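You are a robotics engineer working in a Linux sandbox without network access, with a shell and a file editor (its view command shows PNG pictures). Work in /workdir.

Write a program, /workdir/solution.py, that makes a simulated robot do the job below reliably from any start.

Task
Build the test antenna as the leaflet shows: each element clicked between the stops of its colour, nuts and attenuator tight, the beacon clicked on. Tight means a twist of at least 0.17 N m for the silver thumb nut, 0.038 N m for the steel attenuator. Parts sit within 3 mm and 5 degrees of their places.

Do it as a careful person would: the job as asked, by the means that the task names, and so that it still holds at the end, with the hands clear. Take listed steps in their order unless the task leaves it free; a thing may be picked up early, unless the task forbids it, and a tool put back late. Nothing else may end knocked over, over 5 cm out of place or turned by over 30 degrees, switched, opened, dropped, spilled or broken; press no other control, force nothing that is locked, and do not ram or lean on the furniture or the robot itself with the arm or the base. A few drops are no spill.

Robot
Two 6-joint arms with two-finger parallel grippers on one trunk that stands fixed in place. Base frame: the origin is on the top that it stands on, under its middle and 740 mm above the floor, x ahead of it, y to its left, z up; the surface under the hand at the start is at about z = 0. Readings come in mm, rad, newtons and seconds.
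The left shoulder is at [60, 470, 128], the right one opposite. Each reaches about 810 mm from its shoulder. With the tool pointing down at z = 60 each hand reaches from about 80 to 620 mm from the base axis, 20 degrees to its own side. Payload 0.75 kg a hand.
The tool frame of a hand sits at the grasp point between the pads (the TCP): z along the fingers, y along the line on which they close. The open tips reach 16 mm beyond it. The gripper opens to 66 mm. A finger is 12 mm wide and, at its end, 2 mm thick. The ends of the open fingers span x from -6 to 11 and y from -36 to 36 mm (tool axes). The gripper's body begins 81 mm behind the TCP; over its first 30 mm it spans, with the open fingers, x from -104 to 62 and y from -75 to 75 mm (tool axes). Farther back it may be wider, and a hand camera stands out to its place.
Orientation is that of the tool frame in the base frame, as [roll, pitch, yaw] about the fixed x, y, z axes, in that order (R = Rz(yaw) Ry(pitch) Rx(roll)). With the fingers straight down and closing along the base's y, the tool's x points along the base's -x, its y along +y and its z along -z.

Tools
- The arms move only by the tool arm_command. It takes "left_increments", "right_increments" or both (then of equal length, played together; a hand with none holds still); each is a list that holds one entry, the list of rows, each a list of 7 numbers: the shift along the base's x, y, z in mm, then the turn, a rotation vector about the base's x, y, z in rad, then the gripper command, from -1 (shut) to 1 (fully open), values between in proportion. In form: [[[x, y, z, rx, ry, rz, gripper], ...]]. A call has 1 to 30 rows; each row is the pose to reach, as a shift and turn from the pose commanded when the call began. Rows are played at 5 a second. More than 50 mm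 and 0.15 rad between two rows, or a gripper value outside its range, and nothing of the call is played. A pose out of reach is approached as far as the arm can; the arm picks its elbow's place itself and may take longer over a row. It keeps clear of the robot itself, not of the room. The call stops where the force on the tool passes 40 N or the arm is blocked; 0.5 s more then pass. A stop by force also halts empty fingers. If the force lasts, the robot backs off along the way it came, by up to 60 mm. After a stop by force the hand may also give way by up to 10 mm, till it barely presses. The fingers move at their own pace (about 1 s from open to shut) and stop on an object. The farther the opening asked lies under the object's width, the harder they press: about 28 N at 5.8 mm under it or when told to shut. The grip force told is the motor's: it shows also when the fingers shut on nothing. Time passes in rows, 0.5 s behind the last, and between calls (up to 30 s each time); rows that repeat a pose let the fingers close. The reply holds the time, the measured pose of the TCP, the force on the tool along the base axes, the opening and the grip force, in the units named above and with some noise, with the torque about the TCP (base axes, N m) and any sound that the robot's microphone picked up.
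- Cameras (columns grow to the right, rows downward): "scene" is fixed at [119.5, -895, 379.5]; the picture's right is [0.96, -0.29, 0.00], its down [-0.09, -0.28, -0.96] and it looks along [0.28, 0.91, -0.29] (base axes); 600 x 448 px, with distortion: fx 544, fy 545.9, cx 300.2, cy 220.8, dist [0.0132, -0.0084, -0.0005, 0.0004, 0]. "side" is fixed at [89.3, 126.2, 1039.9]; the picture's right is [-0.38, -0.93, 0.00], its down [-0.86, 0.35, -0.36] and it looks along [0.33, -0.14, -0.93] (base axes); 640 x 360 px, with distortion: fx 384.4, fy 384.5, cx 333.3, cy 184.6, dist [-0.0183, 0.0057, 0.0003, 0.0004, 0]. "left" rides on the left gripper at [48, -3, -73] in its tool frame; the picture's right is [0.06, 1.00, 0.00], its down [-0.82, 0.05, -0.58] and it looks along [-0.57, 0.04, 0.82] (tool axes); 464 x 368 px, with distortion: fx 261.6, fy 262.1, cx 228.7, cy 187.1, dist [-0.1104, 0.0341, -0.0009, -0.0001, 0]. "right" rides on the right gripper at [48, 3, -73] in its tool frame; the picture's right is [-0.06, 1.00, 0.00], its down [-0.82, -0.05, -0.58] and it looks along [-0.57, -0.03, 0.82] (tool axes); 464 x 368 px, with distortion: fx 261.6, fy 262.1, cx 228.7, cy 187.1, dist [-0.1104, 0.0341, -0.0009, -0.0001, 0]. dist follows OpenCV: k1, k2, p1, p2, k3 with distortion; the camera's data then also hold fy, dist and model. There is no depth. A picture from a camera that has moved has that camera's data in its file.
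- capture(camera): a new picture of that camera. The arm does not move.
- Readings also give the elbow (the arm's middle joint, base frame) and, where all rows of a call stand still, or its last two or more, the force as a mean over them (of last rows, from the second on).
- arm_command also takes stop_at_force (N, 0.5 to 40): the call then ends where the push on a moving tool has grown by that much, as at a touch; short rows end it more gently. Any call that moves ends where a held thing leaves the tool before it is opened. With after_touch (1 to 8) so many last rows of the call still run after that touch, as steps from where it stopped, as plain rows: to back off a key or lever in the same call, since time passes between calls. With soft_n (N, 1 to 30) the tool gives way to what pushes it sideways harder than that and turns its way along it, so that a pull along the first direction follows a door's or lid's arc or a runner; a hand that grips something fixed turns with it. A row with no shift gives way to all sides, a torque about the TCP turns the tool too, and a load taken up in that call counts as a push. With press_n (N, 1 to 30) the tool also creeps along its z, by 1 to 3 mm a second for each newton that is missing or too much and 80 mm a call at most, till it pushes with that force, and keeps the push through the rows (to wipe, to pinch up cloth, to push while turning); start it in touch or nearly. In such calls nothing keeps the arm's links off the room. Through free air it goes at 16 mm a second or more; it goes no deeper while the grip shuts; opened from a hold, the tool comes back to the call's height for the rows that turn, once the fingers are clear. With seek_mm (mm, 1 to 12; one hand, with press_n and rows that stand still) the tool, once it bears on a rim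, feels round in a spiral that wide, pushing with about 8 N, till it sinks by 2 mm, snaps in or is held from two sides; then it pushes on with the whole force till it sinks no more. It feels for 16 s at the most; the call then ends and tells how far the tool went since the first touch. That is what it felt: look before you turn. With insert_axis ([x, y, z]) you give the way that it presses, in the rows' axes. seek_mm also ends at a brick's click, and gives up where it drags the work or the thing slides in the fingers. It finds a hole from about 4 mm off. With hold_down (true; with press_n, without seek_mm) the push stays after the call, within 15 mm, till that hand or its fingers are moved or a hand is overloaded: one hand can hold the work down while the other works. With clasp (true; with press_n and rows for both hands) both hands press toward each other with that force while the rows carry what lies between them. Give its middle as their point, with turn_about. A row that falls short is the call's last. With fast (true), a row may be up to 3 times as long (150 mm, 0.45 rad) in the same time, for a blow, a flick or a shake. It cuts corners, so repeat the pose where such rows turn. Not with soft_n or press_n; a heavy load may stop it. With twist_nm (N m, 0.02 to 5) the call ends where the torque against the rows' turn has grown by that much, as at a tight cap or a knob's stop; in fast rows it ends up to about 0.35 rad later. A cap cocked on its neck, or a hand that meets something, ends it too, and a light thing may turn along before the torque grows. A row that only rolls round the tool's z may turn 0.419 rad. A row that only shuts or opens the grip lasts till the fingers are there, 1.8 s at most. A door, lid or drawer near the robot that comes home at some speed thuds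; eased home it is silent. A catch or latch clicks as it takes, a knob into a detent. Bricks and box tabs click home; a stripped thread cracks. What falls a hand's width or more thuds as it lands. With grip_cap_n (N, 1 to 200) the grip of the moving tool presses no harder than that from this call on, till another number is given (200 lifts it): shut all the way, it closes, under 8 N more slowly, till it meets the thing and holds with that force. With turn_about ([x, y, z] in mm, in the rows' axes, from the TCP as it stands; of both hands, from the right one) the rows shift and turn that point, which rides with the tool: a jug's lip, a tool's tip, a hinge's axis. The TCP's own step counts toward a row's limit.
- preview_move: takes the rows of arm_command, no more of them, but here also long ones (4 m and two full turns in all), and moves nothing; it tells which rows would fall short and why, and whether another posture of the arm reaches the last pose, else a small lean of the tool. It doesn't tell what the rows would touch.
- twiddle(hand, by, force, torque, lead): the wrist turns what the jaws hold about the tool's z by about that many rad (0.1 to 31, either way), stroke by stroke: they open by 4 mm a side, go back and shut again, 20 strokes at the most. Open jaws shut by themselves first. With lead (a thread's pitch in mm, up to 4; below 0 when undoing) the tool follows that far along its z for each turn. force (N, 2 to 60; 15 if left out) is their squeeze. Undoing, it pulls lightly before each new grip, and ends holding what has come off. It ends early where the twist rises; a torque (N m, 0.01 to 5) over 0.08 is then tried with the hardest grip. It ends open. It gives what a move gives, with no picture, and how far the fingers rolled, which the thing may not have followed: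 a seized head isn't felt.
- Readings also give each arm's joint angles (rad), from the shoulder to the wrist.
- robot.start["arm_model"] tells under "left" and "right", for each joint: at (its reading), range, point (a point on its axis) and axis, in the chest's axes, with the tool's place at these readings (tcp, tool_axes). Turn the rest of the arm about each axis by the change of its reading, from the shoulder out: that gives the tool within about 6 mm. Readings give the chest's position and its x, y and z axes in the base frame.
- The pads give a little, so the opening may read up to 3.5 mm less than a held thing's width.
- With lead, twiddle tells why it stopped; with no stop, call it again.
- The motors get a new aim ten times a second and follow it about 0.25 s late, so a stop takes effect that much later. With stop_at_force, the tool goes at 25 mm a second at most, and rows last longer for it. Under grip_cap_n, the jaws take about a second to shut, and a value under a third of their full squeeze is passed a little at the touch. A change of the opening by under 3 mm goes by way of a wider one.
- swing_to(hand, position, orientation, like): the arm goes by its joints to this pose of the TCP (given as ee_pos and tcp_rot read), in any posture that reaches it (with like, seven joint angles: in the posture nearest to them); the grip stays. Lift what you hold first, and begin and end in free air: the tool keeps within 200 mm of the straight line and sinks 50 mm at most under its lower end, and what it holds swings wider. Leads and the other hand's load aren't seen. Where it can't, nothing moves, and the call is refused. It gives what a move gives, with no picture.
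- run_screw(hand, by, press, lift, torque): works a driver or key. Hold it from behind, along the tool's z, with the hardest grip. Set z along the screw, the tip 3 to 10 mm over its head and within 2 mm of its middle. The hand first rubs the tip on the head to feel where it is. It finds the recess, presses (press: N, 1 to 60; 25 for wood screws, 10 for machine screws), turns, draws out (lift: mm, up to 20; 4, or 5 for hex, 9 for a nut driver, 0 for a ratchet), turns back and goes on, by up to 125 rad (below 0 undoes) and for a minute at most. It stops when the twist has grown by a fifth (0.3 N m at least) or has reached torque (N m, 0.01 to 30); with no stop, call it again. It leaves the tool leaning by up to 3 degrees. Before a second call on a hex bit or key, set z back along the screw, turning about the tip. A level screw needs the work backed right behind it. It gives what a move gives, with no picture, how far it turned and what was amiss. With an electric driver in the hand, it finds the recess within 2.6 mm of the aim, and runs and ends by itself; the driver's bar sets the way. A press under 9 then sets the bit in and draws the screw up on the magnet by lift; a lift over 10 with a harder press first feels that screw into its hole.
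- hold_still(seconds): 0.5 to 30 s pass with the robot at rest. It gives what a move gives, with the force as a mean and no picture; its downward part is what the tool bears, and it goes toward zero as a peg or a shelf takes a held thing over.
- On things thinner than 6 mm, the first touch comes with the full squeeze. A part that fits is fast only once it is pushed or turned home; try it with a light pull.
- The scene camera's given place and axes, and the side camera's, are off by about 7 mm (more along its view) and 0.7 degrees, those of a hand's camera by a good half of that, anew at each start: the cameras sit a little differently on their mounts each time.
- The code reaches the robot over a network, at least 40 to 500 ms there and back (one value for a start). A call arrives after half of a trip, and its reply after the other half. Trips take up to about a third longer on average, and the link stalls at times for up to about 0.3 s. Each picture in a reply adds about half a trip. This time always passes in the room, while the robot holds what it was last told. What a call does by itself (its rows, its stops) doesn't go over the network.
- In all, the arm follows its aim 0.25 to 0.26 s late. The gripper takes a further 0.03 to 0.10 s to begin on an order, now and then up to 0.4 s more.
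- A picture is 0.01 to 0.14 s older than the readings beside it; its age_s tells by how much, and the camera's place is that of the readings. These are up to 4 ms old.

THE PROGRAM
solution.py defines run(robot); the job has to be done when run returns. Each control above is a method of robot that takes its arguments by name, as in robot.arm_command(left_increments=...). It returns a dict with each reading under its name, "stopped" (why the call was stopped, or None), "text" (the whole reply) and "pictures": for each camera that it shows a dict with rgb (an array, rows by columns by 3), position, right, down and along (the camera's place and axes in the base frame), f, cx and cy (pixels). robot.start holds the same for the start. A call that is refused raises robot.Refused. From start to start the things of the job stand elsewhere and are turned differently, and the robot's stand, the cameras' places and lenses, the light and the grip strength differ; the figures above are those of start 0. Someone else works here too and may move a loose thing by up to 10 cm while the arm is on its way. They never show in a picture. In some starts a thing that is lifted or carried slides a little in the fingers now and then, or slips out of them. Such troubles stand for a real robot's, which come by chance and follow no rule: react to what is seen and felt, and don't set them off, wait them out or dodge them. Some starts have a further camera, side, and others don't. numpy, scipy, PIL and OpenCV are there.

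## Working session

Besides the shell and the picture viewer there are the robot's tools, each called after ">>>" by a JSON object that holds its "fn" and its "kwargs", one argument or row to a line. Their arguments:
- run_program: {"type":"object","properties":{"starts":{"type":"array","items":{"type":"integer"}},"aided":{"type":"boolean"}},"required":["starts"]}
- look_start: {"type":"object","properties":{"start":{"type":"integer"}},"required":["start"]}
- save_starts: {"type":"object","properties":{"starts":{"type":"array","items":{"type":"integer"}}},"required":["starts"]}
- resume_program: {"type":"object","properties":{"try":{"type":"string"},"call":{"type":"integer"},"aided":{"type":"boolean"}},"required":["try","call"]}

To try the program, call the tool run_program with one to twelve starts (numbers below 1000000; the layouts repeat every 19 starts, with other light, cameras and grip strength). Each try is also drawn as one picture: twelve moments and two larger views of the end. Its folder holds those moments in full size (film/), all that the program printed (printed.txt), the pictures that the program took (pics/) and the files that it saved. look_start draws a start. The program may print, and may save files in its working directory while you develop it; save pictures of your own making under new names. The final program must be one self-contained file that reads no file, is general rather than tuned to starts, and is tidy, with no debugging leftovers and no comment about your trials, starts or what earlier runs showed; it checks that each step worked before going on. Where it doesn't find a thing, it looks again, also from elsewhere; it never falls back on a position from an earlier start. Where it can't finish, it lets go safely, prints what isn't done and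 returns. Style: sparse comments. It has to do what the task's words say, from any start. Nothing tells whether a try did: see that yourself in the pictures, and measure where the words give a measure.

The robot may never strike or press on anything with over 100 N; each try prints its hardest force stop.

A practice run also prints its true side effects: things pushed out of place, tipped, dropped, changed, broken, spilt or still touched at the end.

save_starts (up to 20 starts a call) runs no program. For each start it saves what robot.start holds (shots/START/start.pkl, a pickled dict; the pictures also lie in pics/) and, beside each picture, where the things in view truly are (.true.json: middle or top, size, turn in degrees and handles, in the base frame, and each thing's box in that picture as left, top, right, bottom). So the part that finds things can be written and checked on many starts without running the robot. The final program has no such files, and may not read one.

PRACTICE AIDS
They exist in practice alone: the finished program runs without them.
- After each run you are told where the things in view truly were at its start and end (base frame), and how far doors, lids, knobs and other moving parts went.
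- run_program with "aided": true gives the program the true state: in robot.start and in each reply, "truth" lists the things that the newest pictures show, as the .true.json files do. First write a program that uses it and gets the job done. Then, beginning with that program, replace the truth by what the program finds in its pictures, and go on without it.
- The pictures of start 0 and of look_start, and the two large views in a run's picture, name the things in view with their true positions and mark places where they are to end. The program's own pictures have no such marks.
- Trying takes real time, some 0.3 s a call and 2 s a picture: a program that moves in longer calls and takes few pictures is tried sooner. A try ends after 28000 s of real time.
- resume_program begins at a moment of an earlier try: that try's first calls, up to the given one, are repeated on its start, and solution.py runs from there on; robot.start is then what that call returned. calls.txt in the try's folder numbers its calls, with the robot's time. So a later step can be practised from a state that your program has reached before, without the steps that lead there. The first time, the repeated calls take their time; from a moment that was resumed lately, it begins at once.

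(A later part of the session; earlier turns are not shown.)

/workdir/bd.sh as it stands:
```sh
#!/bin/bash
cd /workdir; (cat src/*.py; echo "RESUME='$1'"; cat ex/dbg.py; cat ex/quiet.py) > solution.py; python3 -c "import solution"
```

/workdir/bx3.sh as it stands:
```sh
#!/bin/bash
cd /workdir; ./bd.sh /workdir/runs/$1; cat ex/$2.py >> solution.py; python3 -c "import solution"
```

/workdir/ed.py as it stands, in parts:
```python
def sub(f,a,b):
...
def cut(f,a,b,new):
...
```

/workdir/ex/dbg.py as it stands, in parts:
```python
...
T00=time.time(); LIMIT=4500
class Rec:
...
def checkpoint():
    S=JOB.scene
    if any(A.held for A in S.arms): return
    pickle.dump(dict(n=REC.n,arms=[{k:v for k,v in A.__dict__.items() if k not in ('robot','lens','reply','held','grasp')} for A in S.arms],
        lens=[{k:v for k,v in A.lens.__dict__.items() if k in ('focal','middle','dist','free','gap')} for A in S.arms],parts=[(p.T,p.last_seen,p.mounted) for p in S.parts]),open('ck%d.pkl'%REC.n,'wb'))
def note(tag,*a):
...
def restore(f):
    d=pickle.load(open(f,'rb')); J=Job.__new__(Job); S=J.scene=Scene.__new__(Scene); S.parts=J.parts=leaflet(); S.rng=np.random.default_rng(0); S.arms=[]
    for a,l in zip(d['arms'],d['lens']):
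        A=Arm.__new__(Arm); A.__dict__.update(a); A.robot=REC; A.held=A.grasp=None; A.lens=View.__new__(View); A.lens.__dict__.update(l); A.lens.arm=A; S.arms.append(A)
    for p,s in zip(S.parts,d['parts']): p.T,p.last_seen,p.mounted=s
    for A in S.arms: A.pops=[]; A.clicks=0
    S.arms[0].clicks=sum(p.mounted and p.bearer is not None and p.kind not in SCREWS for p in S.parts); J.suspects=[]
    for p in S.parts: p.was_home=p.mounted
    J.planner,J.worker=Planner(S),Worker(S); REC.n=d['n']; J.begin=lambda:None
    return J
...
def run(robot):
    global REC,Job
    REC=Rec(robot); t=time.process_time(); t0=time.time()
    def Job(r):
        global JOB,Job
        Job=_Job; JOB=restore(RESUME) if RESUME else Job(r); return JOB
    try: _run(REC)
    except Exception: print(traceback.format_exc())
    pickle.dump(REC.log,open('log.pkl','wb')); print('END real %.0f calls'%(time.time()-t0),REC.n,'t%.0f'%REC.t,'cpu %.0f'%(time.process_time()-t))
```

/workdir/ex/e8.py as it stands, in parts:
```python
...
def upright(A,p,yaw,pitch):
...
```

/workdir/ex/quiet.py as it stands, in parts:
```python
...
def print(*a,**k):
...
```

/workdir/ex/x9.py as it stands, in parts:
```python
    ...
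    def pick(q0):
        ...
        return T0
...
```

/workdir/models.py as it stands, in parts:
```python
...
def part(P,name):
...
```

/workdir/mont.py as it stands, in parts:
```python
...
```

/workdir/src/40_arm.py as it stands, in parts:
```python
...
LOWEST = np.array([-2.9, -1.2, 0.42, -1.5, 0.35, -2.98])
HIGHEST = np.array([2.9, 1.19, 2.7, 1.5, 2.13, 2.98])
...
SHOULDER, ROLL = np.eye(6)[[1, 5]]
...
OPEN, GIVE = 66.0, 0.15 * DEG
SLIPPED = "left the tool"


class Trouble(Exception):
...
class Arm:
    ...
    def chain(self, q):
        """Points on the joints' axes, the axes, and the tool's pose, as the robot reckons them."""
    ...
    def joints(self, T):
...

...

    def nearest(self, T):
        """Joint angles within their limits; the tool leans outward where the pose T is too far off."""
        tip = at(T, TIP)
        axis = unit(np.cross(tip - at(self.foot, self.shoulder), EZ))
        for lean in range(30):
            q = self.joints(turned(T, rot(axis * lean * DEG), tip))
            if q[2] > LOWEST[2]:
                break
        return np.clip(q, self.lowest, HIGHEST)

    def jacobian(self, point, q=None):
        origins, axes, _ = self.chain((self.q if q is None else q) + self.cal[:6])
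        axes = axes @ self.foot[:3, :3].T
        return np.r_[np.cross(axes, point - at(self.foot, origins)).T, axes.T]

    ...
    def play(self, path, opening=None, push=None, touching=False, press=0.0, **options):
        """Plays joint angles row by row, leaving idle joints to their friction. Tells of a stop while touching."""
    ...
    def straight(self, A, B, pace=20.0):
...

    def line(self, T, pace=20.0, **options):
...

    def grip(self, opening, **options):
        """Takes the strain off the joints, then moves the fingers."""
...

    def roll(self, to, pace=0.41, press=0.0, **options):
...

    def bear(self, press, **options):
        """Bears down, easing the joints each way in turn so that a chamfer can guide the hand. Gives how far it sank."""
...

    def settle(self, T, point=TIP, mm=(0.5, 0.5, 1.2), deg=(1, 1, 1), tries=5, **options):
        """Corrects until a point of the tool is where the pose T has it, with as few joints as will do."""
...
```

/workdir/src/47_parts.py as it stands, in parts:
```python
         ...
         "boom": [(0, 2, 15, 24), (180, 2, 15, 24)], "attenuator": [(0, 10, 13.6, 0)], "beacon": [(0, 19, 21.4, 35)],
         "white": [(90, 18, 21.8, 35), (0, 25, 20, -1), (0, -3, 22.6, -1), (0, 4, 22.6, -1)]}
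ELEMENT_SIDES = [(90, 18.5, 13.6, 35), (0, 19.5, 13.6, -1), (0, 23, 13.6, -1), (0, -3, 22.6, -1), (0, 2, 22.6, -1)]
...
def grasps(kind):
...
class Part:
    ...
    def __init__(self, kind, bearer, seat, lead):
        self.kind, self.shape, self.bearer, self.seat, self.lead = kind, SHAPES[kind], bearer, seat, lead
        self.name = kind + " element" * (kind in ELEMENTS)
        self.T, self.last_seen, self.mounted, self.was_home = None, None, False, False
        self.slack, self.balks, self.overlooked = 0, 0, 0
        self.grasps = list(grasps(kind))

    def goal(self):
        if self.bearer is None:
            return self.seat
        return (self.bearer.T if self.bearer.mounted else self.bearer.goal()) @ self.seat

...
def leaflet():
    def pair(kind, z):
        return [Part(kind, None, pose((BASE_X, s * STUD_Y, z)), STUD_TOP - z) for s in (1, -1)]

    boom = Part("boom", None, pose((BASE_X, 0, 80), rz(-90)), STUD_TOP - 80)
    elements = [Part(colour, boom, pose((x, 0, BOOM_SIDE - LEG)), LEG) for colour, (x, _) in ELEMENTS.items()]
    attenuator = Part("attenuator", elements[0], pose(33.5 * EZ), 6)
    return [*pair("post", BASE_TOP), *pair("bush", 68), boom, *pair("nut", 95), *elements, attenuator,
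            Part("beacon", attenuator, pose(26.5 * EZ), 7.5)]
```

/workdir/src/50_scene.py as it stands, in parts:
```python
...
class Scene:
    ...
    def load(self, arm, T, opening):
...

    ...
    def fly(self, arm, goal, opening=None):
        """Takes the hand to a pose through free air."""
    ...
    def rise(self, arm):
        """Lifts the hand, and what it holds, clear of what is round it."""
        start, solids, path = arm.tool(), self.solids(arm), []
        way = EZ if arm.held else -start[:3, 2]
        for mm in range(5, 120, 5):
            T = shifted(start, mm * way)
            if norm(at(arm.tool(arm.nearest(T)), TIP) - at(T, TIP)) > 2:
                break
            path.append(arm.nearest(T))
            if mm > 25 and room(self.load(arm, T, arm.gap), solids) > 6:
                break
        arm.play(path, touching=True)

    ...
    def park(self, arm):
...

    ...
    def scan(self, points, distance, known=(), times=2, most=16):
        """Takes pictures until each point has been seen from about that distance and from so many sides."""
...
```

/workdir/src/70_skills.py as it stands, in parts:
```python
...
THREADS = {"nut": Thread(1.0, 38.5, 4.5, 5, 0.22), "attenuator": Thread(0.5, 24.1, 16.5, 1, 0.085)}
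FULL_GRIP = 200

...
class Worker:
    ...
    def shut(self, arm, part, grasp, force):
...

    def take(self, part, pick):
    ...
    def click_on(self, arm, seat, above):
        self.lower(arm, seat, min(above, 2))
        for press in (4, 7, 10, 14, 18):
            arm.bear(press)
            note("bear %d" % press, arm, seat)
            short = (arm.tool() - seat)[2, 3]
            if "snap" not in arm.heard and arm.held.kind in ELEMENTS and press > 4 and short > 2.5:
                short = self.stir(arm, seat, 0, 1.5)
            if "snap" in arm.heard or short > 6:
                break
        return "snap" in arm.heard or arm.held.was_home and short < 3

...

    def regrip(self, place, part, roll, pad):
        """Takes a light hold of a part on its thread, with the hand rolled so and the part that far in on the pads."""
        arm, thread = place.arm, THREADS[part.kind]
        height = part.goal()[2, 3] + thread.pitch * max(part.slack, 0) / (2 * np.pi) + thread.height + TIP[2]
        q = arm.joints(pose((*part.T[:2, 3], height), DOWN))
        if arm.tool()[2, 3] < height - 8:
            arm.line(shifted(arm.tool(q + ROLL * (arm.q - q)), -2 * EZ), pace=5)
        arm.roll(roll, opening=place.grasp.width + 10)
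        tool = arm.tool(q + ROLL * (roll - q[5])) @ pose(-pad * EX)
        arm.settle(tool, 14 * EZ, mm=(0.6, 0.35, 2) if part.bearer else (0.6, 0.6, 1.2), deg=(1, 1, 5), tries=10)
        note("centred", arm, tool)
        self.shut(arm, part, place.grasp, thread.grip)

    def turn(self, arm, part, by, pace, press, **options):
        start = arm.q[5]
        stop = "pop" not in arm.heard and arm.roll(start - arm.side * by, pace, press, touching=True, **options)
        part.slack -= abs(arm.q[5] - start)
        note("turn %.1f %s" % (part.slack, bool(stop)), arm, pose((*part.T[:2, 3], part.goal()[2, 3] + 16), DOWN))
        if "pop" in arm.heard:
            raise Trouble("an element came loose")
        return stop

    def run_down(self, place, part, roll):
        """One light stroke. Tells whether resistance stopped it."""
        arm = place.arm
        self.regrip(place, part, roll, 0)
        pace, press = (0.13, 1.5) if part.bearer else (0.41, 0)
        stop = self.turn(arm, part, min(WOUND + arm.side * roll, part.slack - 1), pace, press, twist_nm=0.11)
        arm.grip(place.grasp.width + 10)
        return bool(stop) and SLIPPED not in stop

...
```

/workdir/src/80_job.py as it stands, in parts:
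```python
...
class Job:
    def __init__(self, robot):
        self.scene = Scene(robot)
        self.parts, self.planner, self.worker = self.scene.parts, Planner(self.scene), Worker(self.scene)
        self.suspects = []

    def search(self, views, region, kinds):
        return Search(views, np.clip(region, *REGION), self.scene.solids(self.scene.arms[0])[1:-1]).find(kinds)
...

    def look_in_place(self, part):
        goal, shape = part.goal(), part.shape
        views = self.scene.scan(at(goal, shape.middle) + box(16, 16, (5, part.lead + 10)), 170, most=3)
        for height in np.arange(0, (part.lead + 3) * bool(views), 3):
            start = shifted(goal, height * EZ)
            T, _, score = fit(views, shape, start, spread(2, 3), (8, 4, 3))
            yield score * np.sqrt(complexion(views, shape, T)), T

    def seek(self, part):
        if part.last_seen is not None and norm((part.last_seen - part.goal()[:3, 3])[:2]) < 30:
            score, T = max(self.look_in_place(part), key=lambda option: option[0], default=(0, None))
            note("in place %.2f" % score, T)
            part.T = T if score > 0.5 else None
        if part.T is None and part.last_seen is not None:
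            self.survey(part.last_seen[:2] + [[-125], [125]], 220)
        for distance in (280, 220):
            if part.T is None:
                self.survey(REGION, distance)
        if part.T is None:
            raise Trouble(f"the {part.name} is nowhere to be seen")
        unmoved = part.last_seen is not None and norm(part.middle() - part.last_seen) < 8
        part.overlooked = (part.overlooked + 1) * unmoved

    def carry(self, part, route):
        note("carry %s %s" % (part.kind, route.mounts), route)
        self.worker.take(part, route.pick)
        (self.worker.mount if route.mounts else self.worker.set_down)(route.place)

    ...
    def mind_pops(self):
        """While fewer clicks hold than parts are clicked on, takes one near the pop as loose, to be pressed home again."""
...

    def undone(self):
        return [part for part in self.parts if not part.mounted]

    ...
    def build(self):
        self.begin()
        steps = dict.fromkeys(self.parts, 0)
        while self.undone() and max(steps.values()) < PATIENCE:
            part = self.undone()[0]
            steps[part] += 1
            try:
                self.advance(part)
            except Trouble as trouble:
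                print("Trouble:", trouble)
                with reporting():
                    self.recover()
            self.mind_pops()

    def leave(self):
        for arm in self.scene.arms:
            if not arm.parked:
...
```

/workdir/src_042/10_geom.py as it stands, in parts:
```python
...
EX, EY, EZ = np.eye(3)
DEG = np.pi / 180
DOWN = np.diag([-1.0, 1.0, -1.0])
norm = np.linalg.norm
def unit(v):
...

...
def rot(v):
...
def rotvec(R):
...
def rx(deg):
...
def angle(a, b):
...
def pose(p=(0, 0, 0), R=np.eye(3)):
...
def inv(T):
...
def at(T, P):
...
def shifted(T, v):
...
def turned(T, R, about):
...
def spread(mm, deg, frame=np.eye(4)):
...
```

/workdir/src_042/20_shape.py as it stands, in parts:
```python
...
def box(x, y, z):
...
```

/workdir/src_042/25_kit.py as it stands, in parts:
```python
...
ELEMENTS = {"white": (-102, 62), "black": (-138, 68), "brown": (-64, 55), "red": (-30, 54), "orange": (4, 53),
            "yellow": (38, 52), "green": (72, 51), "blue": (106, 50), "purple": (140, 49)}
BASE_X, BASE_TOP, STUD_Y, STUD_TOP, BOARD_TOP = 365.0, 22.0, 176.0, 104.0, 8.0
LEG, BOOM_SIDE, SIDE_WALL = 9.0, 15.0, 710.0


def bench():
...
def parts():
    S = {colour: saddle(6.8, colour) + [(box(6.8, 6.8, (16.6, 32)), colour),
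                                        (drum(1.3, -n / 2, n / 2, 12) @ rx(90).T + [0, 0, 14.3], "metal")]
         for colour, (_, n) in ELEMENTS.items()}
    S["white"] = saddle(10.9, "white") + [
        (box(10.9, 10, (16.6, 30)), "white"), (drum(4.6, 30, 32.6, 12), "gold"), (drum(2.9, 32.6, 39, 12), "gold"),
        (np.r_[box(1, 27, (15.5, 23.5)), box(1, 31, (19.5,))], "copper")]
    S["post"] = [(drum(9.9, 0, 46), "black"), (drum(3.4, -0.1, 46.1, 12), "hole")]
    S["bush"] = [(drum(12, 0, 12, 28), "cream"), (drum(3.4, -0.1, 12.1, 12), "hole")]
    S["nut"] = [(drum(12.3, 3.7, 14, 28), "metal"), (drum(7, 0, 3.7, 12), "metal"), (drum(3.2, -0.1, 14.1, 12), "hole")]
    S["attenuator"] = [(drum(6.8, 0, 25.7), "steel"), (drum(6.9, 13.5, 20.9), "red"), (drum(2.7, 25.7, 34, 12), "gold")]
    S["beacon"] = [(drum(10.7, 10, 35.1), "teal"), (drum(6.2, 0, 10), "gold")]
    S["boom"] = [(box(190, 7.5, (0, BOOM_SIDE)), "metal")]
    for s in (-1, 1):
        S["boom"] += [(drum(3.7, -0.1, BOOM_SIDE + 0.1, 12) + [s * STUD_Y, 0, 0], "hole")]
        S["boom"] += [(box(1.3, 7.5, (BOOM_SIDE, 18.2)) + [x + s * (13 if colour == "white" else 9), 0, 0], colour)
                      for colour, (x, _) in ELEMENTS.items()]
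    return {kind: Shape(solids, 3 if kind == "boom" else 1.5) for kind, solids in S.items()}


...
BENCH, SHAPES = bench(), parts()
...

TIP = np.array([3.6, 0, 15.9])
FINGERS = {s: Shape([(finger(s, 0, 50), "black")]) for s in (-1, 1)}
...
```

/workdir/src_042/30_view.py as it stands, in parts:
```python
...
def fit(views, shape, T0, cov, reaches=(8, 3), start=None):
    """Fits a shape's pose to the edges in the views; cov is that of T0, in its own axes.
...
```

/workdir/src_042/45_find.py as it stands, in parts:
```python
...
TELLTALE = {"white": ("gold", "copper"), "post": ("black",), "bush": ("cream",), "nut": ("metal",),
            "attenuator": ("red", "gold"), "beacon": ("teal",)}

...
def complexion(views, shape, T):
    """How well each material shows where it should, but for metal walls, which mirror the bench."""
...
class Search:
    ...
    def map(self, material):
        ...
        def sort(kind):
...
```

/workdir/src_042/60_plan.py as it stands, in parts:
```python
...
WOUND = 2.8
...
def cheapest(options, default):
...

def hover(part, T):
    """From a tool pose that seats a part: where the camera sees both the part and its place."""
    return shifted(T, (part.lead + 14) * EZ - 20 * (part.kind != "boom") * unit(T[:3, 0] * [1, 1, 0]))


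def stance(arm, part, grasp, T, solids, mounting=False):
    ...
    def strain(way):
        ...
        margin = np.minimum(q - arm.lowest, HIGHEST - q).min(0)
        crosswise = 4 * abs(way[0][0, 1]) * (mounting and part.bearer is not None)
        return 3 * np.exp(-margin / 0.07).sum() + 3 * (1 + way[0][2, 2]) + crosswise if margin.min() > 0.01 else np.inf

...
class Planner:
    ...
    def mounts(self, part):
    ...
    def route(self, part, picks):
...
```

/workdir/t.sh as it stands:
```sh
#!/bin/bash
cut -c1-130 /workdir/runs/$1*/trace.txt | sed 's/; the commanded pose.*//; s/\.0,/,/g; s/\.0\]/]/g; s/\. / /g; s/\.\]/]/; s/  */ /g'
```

```bash
cd /workdir && cat src/20_shape.py | sed -n 40,118p; cat > t12.py <<'E'
from dev import *
from scipy.optimize import differential_evolution as de
O=[o for o in pickle.load(open('runs/050_start0/prev.pkl','rb')) if o[0][0] and 'another' not in o[4]]
bad=np.array(['body' in o[4] for o in O]); Ti=np.array([inv(o[1]) for o in O])
def model(p):
    x0,x1,y1,z0,z1,R,h,r2,cx,cy=p
    P=np.c_[np.full(9,60+cx),np.full(9,-470+cy),np.linspace(0,h,9),np.ones(9)]
    X=np.einsum('nij,kj->nki',Ti,P)[...,:3]
    d=norm(X-np.clip(X,[x0,-y1,z0],[x1,y1,z1]),axis=2).min(1)-R
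    d2=norm(X-np.clip(X,[0,-33,-80],[0,33,10]),axis=2).min(1)-r2
    return np.minimum(d,d2)
def loss(p): return np.logaddexp(0,np.where(bad,1,-1)*model(p)/3).sum()
r=de(loss,[(-130,0),(0,90),(0,90),(-220,-90),(-90,-30),(40,160),(20,300),(20,130),(-30,30),(-30,30)],seed=0,maxiter=150,popsize=12)
m=model(r.x); print(r.x,r.fun,'miss',np.sort(m[bad&(m>0)]),'false',np.sort(m[~bad&(m<0)]))
E
python3 t12.py
```

```text
                if j > i and eq[i, :3] @ eq[j, :3] < 0.9999:
                    a, b = V[np.delete(hull.simplices[i], m)]
                    n = max(1, round(norm(b - a) / gap)) if norm(b - a) > 0.5 else 0
                    edges += [[*(a + (b - a) * (s + 0.5) / n), *((b - a) / n), *eq[i, :3], *eq[j, :3], k]
                              for s in range(n)]
            tri = V[hull.simplices]
            area = norm(np.cross(tri[:, 1] - tri[:, 0], tri[:, 2] - tri[:, 0]), axis=1) / 2
            i = rng.choice(len(tri), int(area.sum() / (1.6 * spacing) ** 2) + 1, p=area / area.sum())
            points = np.einsum("nk,nkd->nd", rng.dirichlet([1, 1, 1], len(i)), tri[i])
            faces.append(np.c_[points, eq[i, :3], np.full(len(i), k)])
        self.first = np.cumsum([0] + [len(p) for p in planes[:-1]])
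        self.faces, self.planes = planes, np.concatenate(planes).astype("f4")
        self.bounds = np.array([(V.min(0), V.max(0)) for V in self.solids])
        E, F = np.array(edges), np.concatenate(faces)
        E = E[self.real(E[:, :3], E[:, 6:9], E[:, 9:12], E[:, 12].astype(int))]
        F = F[self.distance(F[:, :3] + 0.02 * F[:, 3:6]) > 0]
        self.points, self.along, self.n1, self.n2 = np.split(E[:, :12], 4, axis=1)
        self.owner = E[:, 12].astype(int)
        self.sharp = (self.n1 * self.n2).sum(1) < 0.8
        self.skin, self.skin_normal, self.skin_material = F[:, :3], F[:, 3:6], self.material[F[:, 6].astype(int)]
        V = np.concatenate(self.solids)
        self.hull = V[ConvexHull(V).vertices]
        self.middle, self.half = (V.max(0) + V.min(0)) / 2, np.ptp(V, axis=0) / 2
        self.radius = norm(V - self.middle, axis=1).max()
        V = np.r_[self.hull, V, self.points, [solid.mean(0) for solid in self.solids]]
        self.probes = V[np.unique((V / 3).round(), axis=0, return_index=True)[1]]

    def distances(self, P):
        return np.maximum.reduceat(P.astype("f4") @ self.planes[:, :3].T + self.planes[:, 3], self.first, axis=-1)

    def distance(self, P):
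        return self.distances(P).min(-1)

    def nearest(self, P):
        least = FAR
        for i in np.flatnonzero(((self.bounds[:, 0] < P.max(0) + FAR) & (self.bounds[:, 1] > P.min(0) - FAR)).all(1)):
            least = min(least, (self.faces[i][:, :3] @ P.T + self.faces[i][:, 3:]).max(0).min())
        return least

    def around(self, other, T):
        """The points of another shape, placed at T in this one's axes, that may be near it."""
        away = other.probes - (self.middle - T[:3, 3]) @ T[:3, :3]
        return at(T, other.probes[np.einsum("ij,ij->i", away, away) < (self.radius + FAR) ** 2])

    def real(self, P, n1, n2, owner):
        """Drops edges that are buried or lie in a flat face of one material."""
        same = self.material[None] == self.material[owner, None]
        a, b = [((self.distances(P + 0.3 * unit(m - n * (m * n).sum(1)[:, None]) - 0.01 * n) < 0) & same).any(1)
                for m, n in ((n1, n2), (n2, n1))]
        return (a == b) & (self.distance(P + 0.03 * (n1 + n2) + 0.0) > -0.1) & np.any(
            [self.distance(P + 0.03 * n - 0.01 * m) > 0 for m, n in ((n1, n2), (n2, n1))], axis=0)

    def hits(self, eye, P):
        """Where each solid is first met on the way from the eye (0) to each point (1)."""
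        a = self.planes[:, :3] @ eye.astype("f4") + self.planes[:, 3]
        b = self.planes[:, :3] @ (P - eye).astype("f4").T
        t = -a[:, None] / np.where(b == 0, 1e-9, b)
        enter = np.maximum.reduceat(np.where(b < 0, t, 0), self.first)
        leave = np.minimum.reduceat(np.where(b < 0, np.inf, t), self.first)
        return np.where(enter < leave - 1e-4, enter, np.inf)

    def hides(self, eye, P):
        return self.hits(eye, P).min(0, initial=np.inf) < 1 - 0.3 / norm(P - eye, axis=1)

    def facing(self, eye):
        f1, f2 = [((eye - self.points) * n).sum(1) > 0 for n in (self.n1, self.n2)]
        i = np.flatnonzero((f1 != f2) | (f1 & self.sharp))
        return i, (f1 != f2)[i]


def apart(a, A, b, B):
    """The distance between two placed shapes, or somewhat less, and FAR at the most."""
    if norm(at(A, a.middle) - at(B, b.middle)) > a.radius + b.radius + FAR:
        return FAR
    C = inv(B) @ A
    pairs = (b, b.around(a, C)), (a, a.around(b, inv(C)))
    return min((shape.nearest(P) for shape, P in pairs if len(P)), default=FAR)


[ -22.34   15.37   71.68 -176.5   -32.43  112.31   20.    125.83    2.81    2.08] 72.4837519568483 miss [ 0.2   1.05  1.65  1.66  2.1   2.81  4.08  4.13  4.36  5.68  7.03  7.82  8.69 13.24] false [-14.4   -9.67  -8.94  -8.72  -4.84  -4.61  -3.89  -3.34  -3.    -2.18  -2.03  -1.1   -0.8   -0.23]
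```

```bash
cd /workdir && cat > t12.py <<'E'
from dev import *
from scipy.optimize import differential_evolution as de
from multiprocessing import Pool
O=[o for o in pickle.load(open('runs/050_start0/prev.pkl','rb')) if o[0][0] and 'another' not in o[4]]
bad=np.array(['body' in o[4] for o in O]); Ts=np.array([o[1] for o in O])
def pts(x0,x1,y1,z0,z1,n=4): return np.array(list(itertools.product(np.linspace(x0,x1,n),np.linspace(-y1,y1,n+1),np.linspace(z0,z1,n-1))))
def model(p,kind):
    x0,x1,y1,z0,z1,a0,a1,b1,c1,R,h,Ry,m=p
    P=np.r_[pts(x0,x1,y1,z0,z1),pts(a0,a1,b1,-80,c1,3)]
    X=np.einsum('nij,kj->nki',Ts[:,:3,:3],P)+Ts[:,None,:3,3]-[60,-470,0]
    if kind=='cyl': D=np.stack([norm(X[...,:2],axis=2)-R,X[...,2]-h],-1)
    else: D=np.stack([abs(X[...,0])-R,abs(X[...,1])-Ry,X[...,2]-h],-1)
    return (norm(np.maximum(D,0),axis=2)+np.minimum(D.max(2),0)).min(1)-m
def go(a):
    kind,seed=a
    r=de(lambda p:np.logaddexp(0,np.where(bad,1,-1)*model(p,kind)/3).sum(),[(-130,0),(0,90),(0,90),(-220,-90),(-100,-30),(-50,0),(0,50),(20,90),(-40,30),(40,160),(10,300),(40,160),(0,60)],seed=seed,maxiter=120,popsize=10,polish=False)
    m=model(r.x,kind); return kind,r.x.round(),round(r.fun),'miss',np.sort(m[bad&(m>0)]).round(),'false',np.sort(m[~bad&(m<0)]).round()
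for r in Pool(4).map(go,[(k,s) for k in ('cyl','box') for s in (0,1)]): print(*r)
E
nproc; timeout 550 python3 t12.py
```

```text
2
cyl [-19.  12.  63. -98. -32.  -3.   6.  43.  12.  86.  68. 105.  28.] 51 miss [1. 1. 2. 3. 3. 4. 5. 5. 6. 7. 8.] false [-7. -5. -4. -3. -3. -2. -1. -1. -1. -1. -0. -0.]
cyl [ -36.    0.   62. -129.  -72.   -0.    0.   36.   -3.   82.   61.   82.   50.] 54 miss [ 1.  2.  3.  3.  3.  4.  5.  6.  8.  8. 11.] false [-5. -5. -4. -4. -3. -3. -2. -1. -0.]
box [ -43.   22.   65. -107.  -32.   -4.    9.   47.   15.   47.   43.   42.   60.] 47 miss [ 0.  0.  1.  2.  2.  2.  3.  3.  4.  5.  8. 12. 15.] false [-7. -2. -1. -1. -1. -1.]
box [ -43.   20.   65. -105.  -34.   -4.   10.   47.   14.   47.   46.   42.   59.] 48 miss [ 1.  1.  1.  2.  2.  3.  4.  4.  4.  8. 11. 15.] false [-8. -3. -2. -2. -1. -1. -0.]
```

```bash
cd /workdir && rm -rf src_049 && cp -r src src_049 && cat src/10_geom.py | sed -n 1,99p && python3 - <<'E'
from ed import *
# (a) the zone round the arm's foot, and shunning picks that failed
sub('40_arm.py','''SLIPPED = "left the tool"
''','''SLIPPED = "left the tool"
GUARDED = np.r_[box((-19, 12), 63, (-98, -32)), box((-3, 6), 43, (12,))]
''')
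cut('40_arm.py','''    def nearest(self, T):''','''    def jacobian''','''    def leeway(self, q):
        """How far the hand is from the zone round the arm's foot that the robot keeps it out of."""
        P = at(self.chain(q)[2], GUARDED) - self.shoulder * [1, 1, 0]
        return np.hypot(np.maximum(norm(P[:, :2], axis=1) - 86, 0), np.maximum(P[:, 2] - 68, 0)).min() - 28

    def nearest(self, T, elbow=LOWEST[2], most=30):
        """Joint angles within their limits; the tool leans outward, so many degrees at most, to keep the elbow bent."""
        tip = at(T, PADS)
        axis = unit(np.cross(tip - at(self.foot, self.shoulder), EZ))
        for lean in range(most + 1):
            q = self.joints(turned(T, rot(axis * lean * DEG), tip))
            if q[2] > elbow:
                break
        return np.clip(q, self.lowest, HIGHEST)

''')
sub('25_kit.py','TIP = np.array([3.6, 0, 15.9])','TIP, PADS = np.array([3.6, 0, 15.9]), 14 * EZ')
sub('50_scene.py','if norm(at(arm.tool(arm.nearest(T)), TIP) - at(T, TIP)) > 2:','if norm(at(arm.tool(arm.nearest(T)), PADS) - at(T, PADS)) > 2:')
cut('60_plan.py','''        crosswise = 4 *''','''
    tools =''','''        if margin.min() < 0.01:
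            return np.inf
        crosswise = 4 * abs(way[0][0, 1]) * (mounting and part.bearer is not None)
        cramped = 3 * np.exp(-margin / 0.07).sum() + 5 * np.exp(-arm.leeway(q[0]) / 5)
        failed = sum(pick.arm is arm and alike(pick.tool, way[0]) for pick in part.failed_picks)
        return cramped + 3 * (1 + way[0][2, 2]) + crosswise + 3 * failed
''')
sub('60_plan.py','''def hover(part, T):''','''def alike(A, B):
    return norm((A - B)[:3, 3]) < 15 and norm(rotvec(A @ inv(B))) < 20 * DEG


def hover(part, T):''')
sub('80_job.py','''        self.worker.take(part, route.pick)
''','''        part.failed_picks.append(route.pick)
        self.worker.take(part, route.pick)
        part.failed_picks.clear()
''')
# (b) lean
cut('70_skills.py','''    def regrip(''','''    def turn(''','''    def regrip(self, place, part, roll, pad, lean=0):
        """Takes a light hold of a part on its thread, with the hand rolled so and the part that far in on the pads.

        The arm is steadier with its elbow bent, and the hand may lean by so many degrees for that."""
        arm, thread = place.arm, THREADS[part.kind]
        height = part.goal()[2, 3] + thread.pitch * max(part.slack, 0) / (2 * np.pi) + thread.height + TIP[2]
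        q = arm.nearest(pose((*part.T[:2, 3], height), arm.upright()), STEADY_ELBOW, lean)
        unrolled = arm.tool(q + ROLL * (arm.q - q))
        if angle(unrolled[:3, 2], arm.tool()[:3, 2]) > 4:
            arm.grip(place.grasp.width + 20)
            arm.play(arm.straight(arm.tool(), unrolled, 0.6))
        if arm.tool()[2, 3] < height - 8:
            arm.line(shifted(unrolled, -2 * EZ), pace=5)
        arm.roll(roll, opening=place.grasp.width + 10)
        tool = arm.tool(q + ROLL * (roll - q[5])) @ pose(-pad * EX)
        arm.settle(tool, PADS, mm=(0.6, 0.35, 2) if part.bearer else (0.6, 0.6, 1.2), deg=(1, 1, 5), tries=10)
        note("centred", arm, tool)
        self.shut(arm, part, place.grasp, thread.grip)

''')
E
```

```text
"""Builds the test antenna: posts, bushes, boom, nuts, elements, attenuator and beacon."""
import contextlib
import copy
import itertools
from collections import namedtuple

import cv2
import numpy as np
from scipy.spatial import ConvexHull
from scipy.spatial.transform import Rotation

cv2.setNumThreads(1)

# ---------------------------------------------------------------- geometry (mm, poses are 4 x 4)

EX, EY, EZ = np.eye(3)
DEG = np.pi / 180
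DOWN = np.diag([-1.0, 1.0, -1.0])
norm = np.linalg.norm


def unit(v):
    v = np.asarray(v, float)
    return v / (norm(v, axis=-1, keepdims=True) + 1e-12)


def skew(v):
    return np.array([[0, -v[2], v[1]], [v[2], 0, -v[0]], [-v[1], v[0], 0]])


def rot(v):
    return cv2.Rodrigues(np.array(v, float))[0]


def rotvec(R):
    return Rotation.from_matrix(R[:3, :3]).as_rotvec()


def rx(deg):
    return rot(EX * deg * DEG)


def ry(deg):
    return rot(EY * deg * DEG)


def rz(deg):
    return rot(EZ * deg * DEG)


def angle(a, b):
    return np.arccos(np.clip(unit(a) @ unit(b), -1, 1)) / DEG


def onto(a, b):
    return rot(unit(np.cross(a, b)) * angle(a, b) * DEG)


def pose(p=(0, 0, 0), R=np.eye(3)):
    T = np.eye(4)
    T[:3, :3], T[:3, 3] = R, p
    return T


def inv(T):
    return pose(-T[:3, 3] @ T[:3, :3], T[:3, :3].T)


def at(T, P):
    return np.asarray(P, float) @ T[:3, :3].T + T[:3, 3]


def shifted(T, v):
    return pose(T[:3, 3] + v, T[:3, :3])


def turned(T, R, about):
    return pose(about + R @ (T[:3, 3] - about), R @ T[:3, :3])


def step(x):
    return pose(x[:3], rot(x[3:]))


def unstep(T):
    return np.r_[T[:3, 3], rotvec(T)]


def adjoint(T):
    A = np.zeros((6, 6))
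    A[:3, :3] = A[3:, 3:] = T[:3, :3]
    A[:3, 3:] = skew(T[:3, 3]) @ T[:3, :3]
    return A


def spread(mm, deg, frame=np.eye(4)):
    return adjoint(frame) @ np.diag(np.r_[np.ones(3) * mm, np.ones(3) * deg * DEG] ** 2) @ adjoint(frame).T
```

```bash
cd /workdir && python3 - <<'E'
from ed import *
sub('70_skills.py','height), arm.upright()), STEADY','height), DOWN), STEADY')
sub('70_skills.py','''            arm.grip(place.grasp.width + 20)
            arm.play(arm.straight(arm.tool(), unrolled, 0.6))
''','''            arm.line(unrolled, pace=0.6, opening=place.grasp.width + 20)
''')
sub('70_skills.py','FULL_GRIP = 200','FULL_GRIP, STEADY_ELBOW = 200, 1.15')
sub('70_skills.py','''        self.regrip(place, part, roll, 0)
        pace, press = (0.13, 1.5) if part.bearer else (0.41, 0)
''','''        pace, press, lean = (0.13, 1.5, 10) if part.bearer else (0.41, 0, 0)
        self.regrip(place, part, roll, 0, lean)
''')
# (c)
sub('25_kit.py','''LEG, BOOM_SIDE, SIDE_WALL = 9.0, 15.0, 710.0
''','''LEG, BOOM_SIDE, SIDE_WALL = 9.0, 15.0, 710.0
PAIR, SOCKET = "dipole with the attenuator", 33.5 * EZ
''')
sub('25_kit.py','''    S["beacon"] =''','''    S[PAIR] = S["white"] + [(solid + SOCKET, material) for solid, material in S["attenuator"]]
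    S["beacon"] =''')
sub('45_find.py','''"beacon": ("teal",)}''','''"beacon": ("teal",), PAIR: ("red", "gold", "copper")}''')
sub('47_parts.py','''(0, 4, 22.6, -1)]}''','''(0, 4, 22.6, -1)],
         PAIR: [(90, 18, 21.8, 35)] + [(yaw, 43, 13.6, -1) for yaw in (0, 45, 90, 135)]}''')
sub('47_parts.py','''pose(33.5 * EZ), 6)''','''pose(SOCKET), 6)''')
cut('47_parts.py','''        self.kind, self.shape, self.bearer''','''    def goal(self):''','''        self.bearer, self.seat, self.lead = bearer, seat, lead
        self.T, self.last_seen, self.mounted, self.was_home = None, None, False, False
        self.slack, self.wound, self.balks, self.overlooked, self.failed_picks = 0, 0, 0, 0, []
        self.become(kind)

    def become(self, kind):
        self.kind, self.shape, self.grasps = kind, SHAPES[kind], list(grasps(kind))
        self.name = kind + " element" * (kind in ELEMENTS)

''')
sub('70_skills.py','''        part.slack -= abs(arm.q[5] - start)
''','''        part.slack -= abs(arm.q[5] - start)
        part.wound += abs(arm.q[5] - start)
''')
sub('70_skills.py','''arm.held.kind in ELEMENTS and press''','''arm.held.kind != "beacon" and press''')
cut('80_job.py','''    def look_in_place''','''    def seek''','''    def look_in_place(self, part):
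        """Poses that fit a part on its way into its place; the top-heavy pair may also lie tipped along the boom."""
        goal, shape = part.goal(), part.shape
        views = self.scene.scan(at(goal, shape.middle) + box(16, 16, (5, part.lead + 10)), 170, most=3)
        starts = [(shifted(goal, height * EZ), spread(2, 3)) for height in np.arange(0, part.lead + 3, 3)]
        for tilt, slide in itertools.product((-85, -65, -45, -25, 25, 45, 65, 85) * (part.kind == PAIR), range(-14, 15, 7)):
            start = shifted(turned(goal, rx(tilt), at(goal, 20 * EZ)), [0, slide, 3])
            starts.append((start, spread(4, 8, pose(shape.middle))))
        for start, cov in starts * bool(views):
            T, _, score = fit(views, shape, start, cov, (8, 4, 3))
            yield score * np.sqrt(complexion(views, shape, T)), T

''')
sub('80_job.py','''    def undone(self):''','''    def mind_pair(self):
        """A dipole that is loose with the attenuator screwed on it counts as one piece with that, till it is back."""
        dipole, attenuator = self.attenuator.bearer, self.attenuator
        if dipole.kind != PAIR and not dipole.mounted and attenuator.wound > 2:
            self.parts.remove(attenuator)
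            dipole.become(PAIR)
        elif dipole.kind == PAIR and dipole.mounted:
            self.parts.insert(-1, attenuator)
            dipole.become("white")

    def undone(self):''')
sub('80_job.py','''            self.mind_pops()

''','''            self.mind_pops()
            self.mind_pair()

''')
sub('80_job.py','''        self.suspects = []

    def search''','''        self.attenuator, self.suspects = self.parts[-2], []

    def search''')
sub('ex/dbg.py',"J.suspects=[]","J.suspects=[]; J.attenuator=S.parts[-2]")
sub('ex/dbg.py',"    if any(A.held for A in S.arms): return","    if any(A.held for A in S.arms) or len(S.parts)<18: return")
sub('ex/dbg.py',"    global REC,Job\n    REC=Rec(robot);","    global REC,Job,T00\n    T00=time.time(); REC=Rec(robot);")
E
cat > t13.py <<'E'
from dev import *
t=time.time(); G=list(grasps(PAIR)); print(time.time()-t,len(G),[(g.pitch,g.width,g.mounts) for g in G if g.mounts]); print(sorted(set((g.pitch,g.width) for g in G)))
print([(g.pitch,g.width) for g in grasps('white')])
print(SHAPES[PAIR].middle,SHAPES[PAIR].radius)
E
python3 t13.py; cat ex/xb.py | head -20
```

```text
0.187713623046875 95 [(0, 21.8, True), (12, 21.8, True), (12, 21.8, True), (24, 21.8, True), (24, 21.8, True), (35, 21.8, True), (35, 21.8, True)]
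[(0, 13.6), (0, 21.8), (12, 13.6), (12, 21.8), (24, 13.6), (24, 21.8), (35, 13.6), (35, 21.8), (45, 13.6), (45, 21.8), (55, 13.6), (55, 21.8), (72, 13.6), (72, 21.8), (90, 13.6), (90, 21.8), (110, 13.6), (110, 21.8), (125, 21.8), (135, 21.8), (145, 21.8), (165, 21.8)]
[(0, 21.8), (0, 20), (12, 21.8), (12, 20), (12, 21.8), (12, 20), (24, 21.8), (24, 20), (24, 21.8), (24, 20), (35, 21.8), (35, 21.8), (45, 21.8), (45, 20), (45, 21.8), (55, 21.8), (55, 20), (55, 22.6), (55, 21.8), (55, 20), (55, 22.6), (72, 21.8), (72, 21.8), (72, 20), (72, 20), (72, 22.6), (72, 22.6), (72, 22.6), (72, 21.8), (72, 21.8), (72, 20), (72, 22.6), (72, 22.6), (72, 22.6), (90, 21.8), (90, 21.8), (90, 20), (90, 22.6), (90, 22.6), (90, 22.6), (90, 21.8), (90, 21.8), (90, 22.6), (90, 22.6), (90, 22.6), (110, 21.8), (110, 21.8), (110, 22.6), (110, 22.6), (110, 22.6), (110, 22.6), (110, 21.8), (110, 21.8), (110, 22.6), (110, 22.6), (110, 22.6), (110, 22.6), (125, 21.8), (125, 22.6), (125, 22.6), (125, 21.8), (125, 22.6), (125, 22.6), (135, 21.8), (135, 22.6), (135, 21.8), (135, 22.6), (145, 21.8), (145, 22.6), (145, 21.8), (145, 22.6), (165, 21.8), (165, 22.6), (165, 21.8), (165, 22.6)]
[ 0.    0.   33.75] 37.223144681770236
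def setup(R):
    global J,S,W,A,P,D,axis
    J=Job(R); S=J.scene; W=J.worker; A=S.arms[0]; R.n=629
    for a in S.arms: a.read(R.start); a.trim[:]=0; a.doubt=np.diag(np.tile(JITTER,3)**2/4); a.restart()
    A.opening=23.6; A.parked=False
    for p in S.parts:
        if p.mounted: p.T=p.goal()
    P=S.parts[-2]; D=P.bearer; axis=P.goal()[:3,3]+[-.5,.5,0]; P.T=None; A.heard=''
def tr(z=2):
    v=S.look(A); t=[(x['name'][:5],x['centre'],x['yaw'],x['tilt']) for x in REC.log[-1][2]['truth'] if 'atten' in x['name'] or 'dipole' in x['name']]
    T,_,sc=fit([v],P.shape,pose(axis+z*EZ),spread(np.array([.6,.6,3]),.5),(8,4,3)); print('   att',T[:3,3]-axis,'%.2f'%sc,t); cv2.imwrite('d%04d.jpg'%REC.n,_draw(v,[(P.shape,T)],2)); return T
def st(tag):
    T=A.tool(); print(REC.n,tag,at(T,12*EZ)-axis,'r',(A.angles(A.command)-A.q-A.lag(A.q)[0])/DEG,'F',A.force.round(),'M',A.reply['left_moment'][2],'g',A.gap,A.reply['left_grasp_force'],A.heard); h=A.heard; A.heard=''; return h
def raw(d,**k):
    T=shifted(A.command,d); A.send([A.row(T)],T,**k)
def over(yaw,z): return pose(axis+(25.9+z)*EZ,rz(yaw)@DOWN)
def centre(q5,z,c=None):
    A.roll(q5); q=A.joints(pose((axis if c is None else c)+(25.9+z)*EZ,DOWN)); T=A.tool(q+ROLL*(q5-q[5])); A.settle(T,12*EZ,mm=(.6,.6,2),deg=(1,1,5),tries=6); return T
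def resnap():
    A.grip(34); T=over(0,0); A.roll(A.joints(T)[5]); A.settle(T,12*EZ); G=shifted(T,-24*EZ); A.line(G,pace=5); A.settle(G,12*EZ); A.grip(0,grip_cap_n=12); st('dip shut')
```

```bash
cd /workdir && cat > ex/x18.py <<'E'
PATIENCE=30; LIMIT=800
SCRIPT=list('L--'+'--++'*5)
_sh=Worker.screw_home
def screw_home(self,place,part):
    arm,side=place.arm,place.arm.side
    across = arm.joints(pose(part.T[:3, 3], DOWN))[5] % np.pi - np.pi / 2
    wound = across + side * np.pi * (abs(across + side * np.pi) < WOUND)
    while SCRIPT:
        d=SCRIPT.pop(0); s=part.slack
        try:
            if d=='L':
                self.regrip(place,part,across-0.5*side,1.2); arm.bear(4,grip_cap_n=FULL_GRIP); self.turn(arm,part,-1.0,0.055,4); arm.grip(23.6)
            elif d=='-':
                self.regrip(place,part,wound-side*np.pi,0,10); self.turn(arm,part,-3.1,0.13,1.5,twist_nm=0.11); arm.grip(23.6)
            else: self.run_down(place,part,wound)
        finally:
            if d!='+': part.slack=2*s-part.slack
    _sh(self,place,part)
Worker.screw_home=screw_home
_restore=restore
def restore(f):
    J=_restore(f); J.attenuator.mounted=False; J.attenuator.slack=0.8; J.attenuator.wound=20; J.parts[-1].mounted=True; J.parts[-1].bearer=None
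    return J
E
./bx3.sh 046_start284/ck800.pkl x18
```

```text
(no output)
```

>>> {"fn": "resume_program", "kwargs": {
  "try": "046_start284",
  "call": 800
}}

```text
start 284: the program ran to its end; ended at 2134 s after 238 calls; force stops 0; side effects: none; picture: runs/051_start284/film.png
truly, at the start (base frame, mm): aluminium boom middle [188.0, -63.0, 14.0], turned 100.0 degrees; black post middle [456.0, -15.0, 31.0], turned -134.0 degrees; cream bush middle [293.0, 64.0, 14.0], turned 123.0 degrees; black post middle [262.0, -183.0, 31.0], turned 122.0 degrees; cream bush middle [281.0, -255.0, 14.0], turned -91.0 degrees; silver thumb nut middle [295.0, 126.0, 15.0], turned -90.0 degrees; silver thumb nut middle [295.0, -346.0, 15.0], turned -90.0 degrees; black reflector middle [182.0, -330.0, 16.0], turned -20.0 degrees; white dipole middle [438.0, 138.0, 28.0], turned 114.0 degrees; brown director middle [368.0, -396.0, 24.0], turned -63.0 degrees; red director middle [534.0, 142.0, 16.0], turned -65.0 degrees; orange director middle [239.0, -334.0, 24.0], turned -120.0 degrees; yellow director middle [176.0, 216.0, 16.0], turned 79.0 degrees; green director middle [240.0, -448.0, 24.0], turned 4.0 degrees; blue director middle [293.0, -81.0, 24.0], turned -72.0 degrees; purple director middle [304.0, 175.0, 24.0], turned -128.0 degrees
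truly, at the end (base frame, mm): aluminium boom middle [365.0, -111.0, 89.0], turned -90.0 degrees; black post middle [366.0, 66.0, 45.0], turned 133.0 degrees; cream bush middle [366.0, 66.0, 74.0], turned -146.0 degrees; black post middle [365.0, -286.0, 45.0], turned 94.0 degrees; cream bush middle [364.0, -286.0, 74.0], turned 177.0 degrees; silver thumb nut middle [366.0, 66.0, 102.0], turned 13.0 degrees; silver thumb nut middle [365.0, -286.0, 102.0], turned -46.0 degrees; black reflector middle [366.0, 27.0, 102.0], turned 90.0 degrees; white dipole middle [366.0, -9.0, 105.0], turned 89.0 degrees; brown director middle [366.0, -47.0, 102.0], turned 91.0 degrees; red director middle [366.0, -81.0, 102.0], turned 91.0 degrees; orange director middle [365.0, -115.0, 102.0], turned 90.0 degrees; yellow director middle [365.0, -149.0, 102.0], turned -92.0 degrees; green director middle [365.0, -183.0, 102.0], turned -92.0 degrees; blue director middle [365.0, -217.0, 102.0], turned -90.0 degrees; purple director middle [365.0, -251.0, 102.0], turned -89.0 degrees
ws]}, **options))
              ~~~~~~~~~~~~~~~~~~~~~~^^^^^^^^^^^^^^^^^^^^^^^^^^^^^^^^^^^^^^^^^^^^^^^^^^
  File "solution.py", line 1970, in call
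    if time.time()-T00>LIMIT: raise RuntimeError('out of time')
                              ^^^^^^^^^^^^^^^^^^^^^^^^^^^^^^^^^
RuntimeError: out of time

END real 800 calls 1038 t2134 cpu 9
```

```bash
cd /workdir && ./t.sh 051_start284 | sed 's/ F [-0-9,]*//' | cut -c1-70
```

```text
 802 sight 0.67 0.2,-0.8,0.2 r 0,0.2,0.0
 812 centred 0.2,0,1.7 M-0.01 q-0.04 g 23.2 
 815 turn -0.2 False -0.2,0.9,18.3 M0.06 q-1.04 g 12.5 
 819 centred 0.1,-0.1,1.5 M-0.01 q2.60 g 23.3 
 822 turn -1.3 False 0.6,0.6,15.8 M0.03 q-0.51 g 14.1 
 830 centred 0.4,-0,-0.3 M-0.00 q2.60 g 23.3 
 833 turn 1.8 False 0.2,0.3,11.3 M0.01 q-0.50 g 13.8 
 845 centred -0.3,-0.6,0.5 M0.05 q2.60 g 23.9 
 848 turn 4.9 False 0.4,0.4,15.4 M0.05 q-0.50 g 13.8 
 860 centred 0.1,0.1,1.7 M0.01 q2.59 g 24.0 
 863 turn 8.0 False 0.5,0.7,14.9 M0.02 q-0.50 g 13.8 
 875 centred 0.5,-0.4,0.7 M0.05 q-0.57 g 23.8 
 HEARD 877 pop
 877 turn 11.5 False -0.9,-0.9,13.8 M-0.03 q2.13 g 14.3 pop
Trouble: an element came loose
 882 sight 0.75 0.5,-0.5,1.8 r -0.1,-0.3,-0.8
 888 grip 0.3,-0.2,2.6 M0.01 q-2.11 g 20.9 pop
 889 lower 2 0.1,0.1,2.2 M0.02 q-2.11 g 20.9 
 890 bear 4 -0.1,-0,0.4 M0.03 q-2.11 g 20.9 snap
 893 confirm 0.77 0.5,-0.7,1.1 r -0.1,-0.4,-0.1
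 895 sight 0.65 0.7,0,1.7 r 0,0.2,-0.0
 901 centred 0.4,-0.1,-1.6 M0.04 q-0.55 g 23.6 
 HEARD 903 pop
 903 turn 8.8 False -1.3,-0.5,10.9 M-0.05 q2.16 g 14.2 pop
Trouble: an element came loose
 908 sight 0.75 0.7,-1.1,1.3 r -0.1,-0.2,-1.1
 915 grip -0.6,0.5,4.6 M-0.01 q-2.12 g 21.1 pop
 916 lower 1 0.2,0.1,2.4 M-0.02 q-2.12 g 21.1 
 917 bear 4 0,-0.1,-1.0 M-0.01 q-2.11 g 21.1 snap
 920 confirm 0.79 1.1,-0.5,1.5 r -0.1,-0.3,-0.3
 922 sight 0.66 -0,-0.1,0.1 r -0,0.2,-0.0
 928 centred -0.4,0.2,0.9 M0.05 q2.60 g 23.6 
 931 turn 5.7 False 0.1,0.8,12.9 M0.01 q-0.49 g 13.9 
 935 centred -0.3,0.1,0.4 M-0.01 q2.60 g 24.0 
 938 turn 8.8 False -0.1,0.2,13.8 M0.00 q-0.49 g 13.7 
 941 centred -0.2,-0.2,-1.5 M0.03 q-0.55 g 23.9 
 944 turn 11.6 False -0.1,0.4,10.9 M0.03 q2.80 g 14.3 
 948 centred -0.1,-0.2,-0.3 M-0.01 q-0.55 g 23.4 
 951 turn 8.3 False 0.1,0,13.5 M-0.03 q2.80 g 14.3 
 960 centred 0.2,0.3,-0.5 M-0.00 q2.60 g 24.3 
 STOP 962 stopped in row 22 (right hand): the held thing left the tool
 963 turn 5.9 True 0.2,0.6,11.5 M-0.02 q0.24 g 13.4 
 971 centred -0.4,-0.3,-0.3 M0.01 q2.60 g 23.7 
 STOP 973 stopped in row 22 (right hand): the held thing left the tool
 974 turn 8.2 True -1.4,-1,10.4 M-0.04 q0.21 g 13.7 
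 977 centred 0.6,0.3,0.1 M0.02 q-0.55 g 23.9 
 980 turn 9.7 False -0.2,0.1,10.0 M-0.02 q2.80 g 14.0 
 986 centred -0,0.2,-1.1 M-0.01 q-0.55 g 24.2 
 HEARD 988 pop
 988 turn 7.0 False -0.6,0.7,12.2 M-0.00 q2.15 g 14.5 pop
Trouble: an element came loose
 993 sight 0.73 0.7,-0.6,0.7 r -0.1,-0.2,-0.9
 997 grip -0.1,-0.3,-0.2 M-0.02 q-2.11 g 21.1 pop
 998 lower 1 0,0,0.7 M0.01 q-2.11 g 21.1 
 999 bear 4 -0.1,0.1,0.7 M0.02 q-2.11 g 21.1 snap
 1002 confirm 0.80 0.6,-0.8,1.3 r -0.1,-0.1,-0.4
 1004 sight 0.68 0.3,0,0.7 r -0,0.1,-0.0
 1010 centred -0.1,-0.2,-0.1 M-0.04 q2.60 g 23.7 
 1013 turn 3.9 False -0.2,1.4,11.5 M0.01 q-0.50 g 14.0 
 1020 centred -0.3,0.2,-1.0 M-0.00 q2.60 g 23.8 
 1023 turn 7.0 False 0.1,1.1,12.1 M0.01 q-0.51 g 13.9 
 1031 centred 0.2,-0.1,1.6 M-0.02 q-0.55 g 23.0 
 1034 turn 9.8 False 0.2,0.2,12.9 M-0.05 q2.80 g 14.2 
Traceback (most recent call last):
 File "solution.py", line 2020, in run
 try: _run(REC)
 ~~~~^^^^^
 File "solution.py", line 1956, in run
 stage()
 ~~~~~^^
 File "solution.py", line 1938, in build
 self.advance(part)
 ~~~~~~~~~~~~^^^^^^
 File "solution.py", line 1861, in advance
 return self.worker.finish(part, place)
 ~~~~~~~~~~~~~~~~~~^^^^^^^^^^^^^
 File "solution.py", line 1748, in finish
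 return self.conclude(place, part)
 ~~~~~~~~~~~~~^^^^^^^^^^^^^
 File "solution.py", line 1717, in conclude
 self.screw_home(place, part)
 ~~~~~~~~~~~~~~~^^^^^^^^^^^^^
 File "solution.py", line 2041, in screw_home
 else: self.run_down(place,part,wound)
 ~~~~~~~~~~~~~^^^^^^^^^^^^^^^^^^
 File "solution.py", line 1672, in run_down
 self.regrip(place, part, roll, 0, lean)
 ~~~~~~~~~~~^^^^^^^^^^^^^^^^^^^^^^^^^^^^
 File "solution.py", line 1654, in regrip
 arm.settle(tool, PADS, mm=(0.6, 0.35, 2) if part.bearer else (0.6, 0.
 ~~~~~~~~~~^^^^^^^^^^^^^^^^^^^^^^^^^^^^^^^^^^^^^^^^^^^^^^^^^^^^^^^^^^^
 File "solution.py", line 729, in settle
 self.play([self.q + dq], push=push, **options)
 ~~~~~~~~~^^^^^^^^^^^^^^^^^^^^^^^^^^^^^^^^^^^^^
 File "solution.py", line 664, in play
 stop = self.send(steps, T, **options)
 File "solution.py", line 640, in send
 self.read(self.robot.arm_command(**{self.name + "_increments": [rows]
 ~~~~~~~~~~~~~~~~~~~~~~^^^^^^^^^^^^^^^^^^^^^^^^^^^^^^^^^^^^^^^^^^^^^^^
 File "solution.py", line 1970, in call
 if time.time()-T00>LIMIT: raise RuntimeError('out of time')
 ^^^^^^^^^^^^^^^^^^^^^^^^^^^^^^^^^
RuntimeError: out of time

END real 800 calls 1038 t2134 cpu 9
```

```bash
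cd /workdir && cat > ex/x19.py <<'E'
LIMIT=900
_restore=restore
def restore(f):
    J=_restore(f); J.attenuator.wound=20; J.parts[-1].mounted=True; J.parts[-1].bearer=None
    S=J.scene; P=J.attenuator; place=cheapest(J.planner.mounts(P),None); A=place.arm
    S.fly(A,hover(P,place.tool),place.opening); T=shifted(place.tool,8*EZ); A.line(shifted(T,5*EZ),pace=8); A.settle(T); A.grip(0)
    for v,R in WAY: A.line(shifted(turned(T,R,at(T,TIP)),v),pace=5,touching=True)
    A.grip(60); A.line(shifted(A.tool(),[-20,-30,50]),touching=True); S.park(A); J.mind_pops(); J.mind_pair(); print([p.name for p in J.undone()])
    return J
E
cat > ex/x19a.py <<'E'
WAY=[([0,-6,0],rx(5)),([0,-20,2],rx(24))]
E
cat ex/x19.py >> ex/x19a.py; ./bx3.sh 046_start284/ck800.pkl x19a
```

```text
(no output)
```

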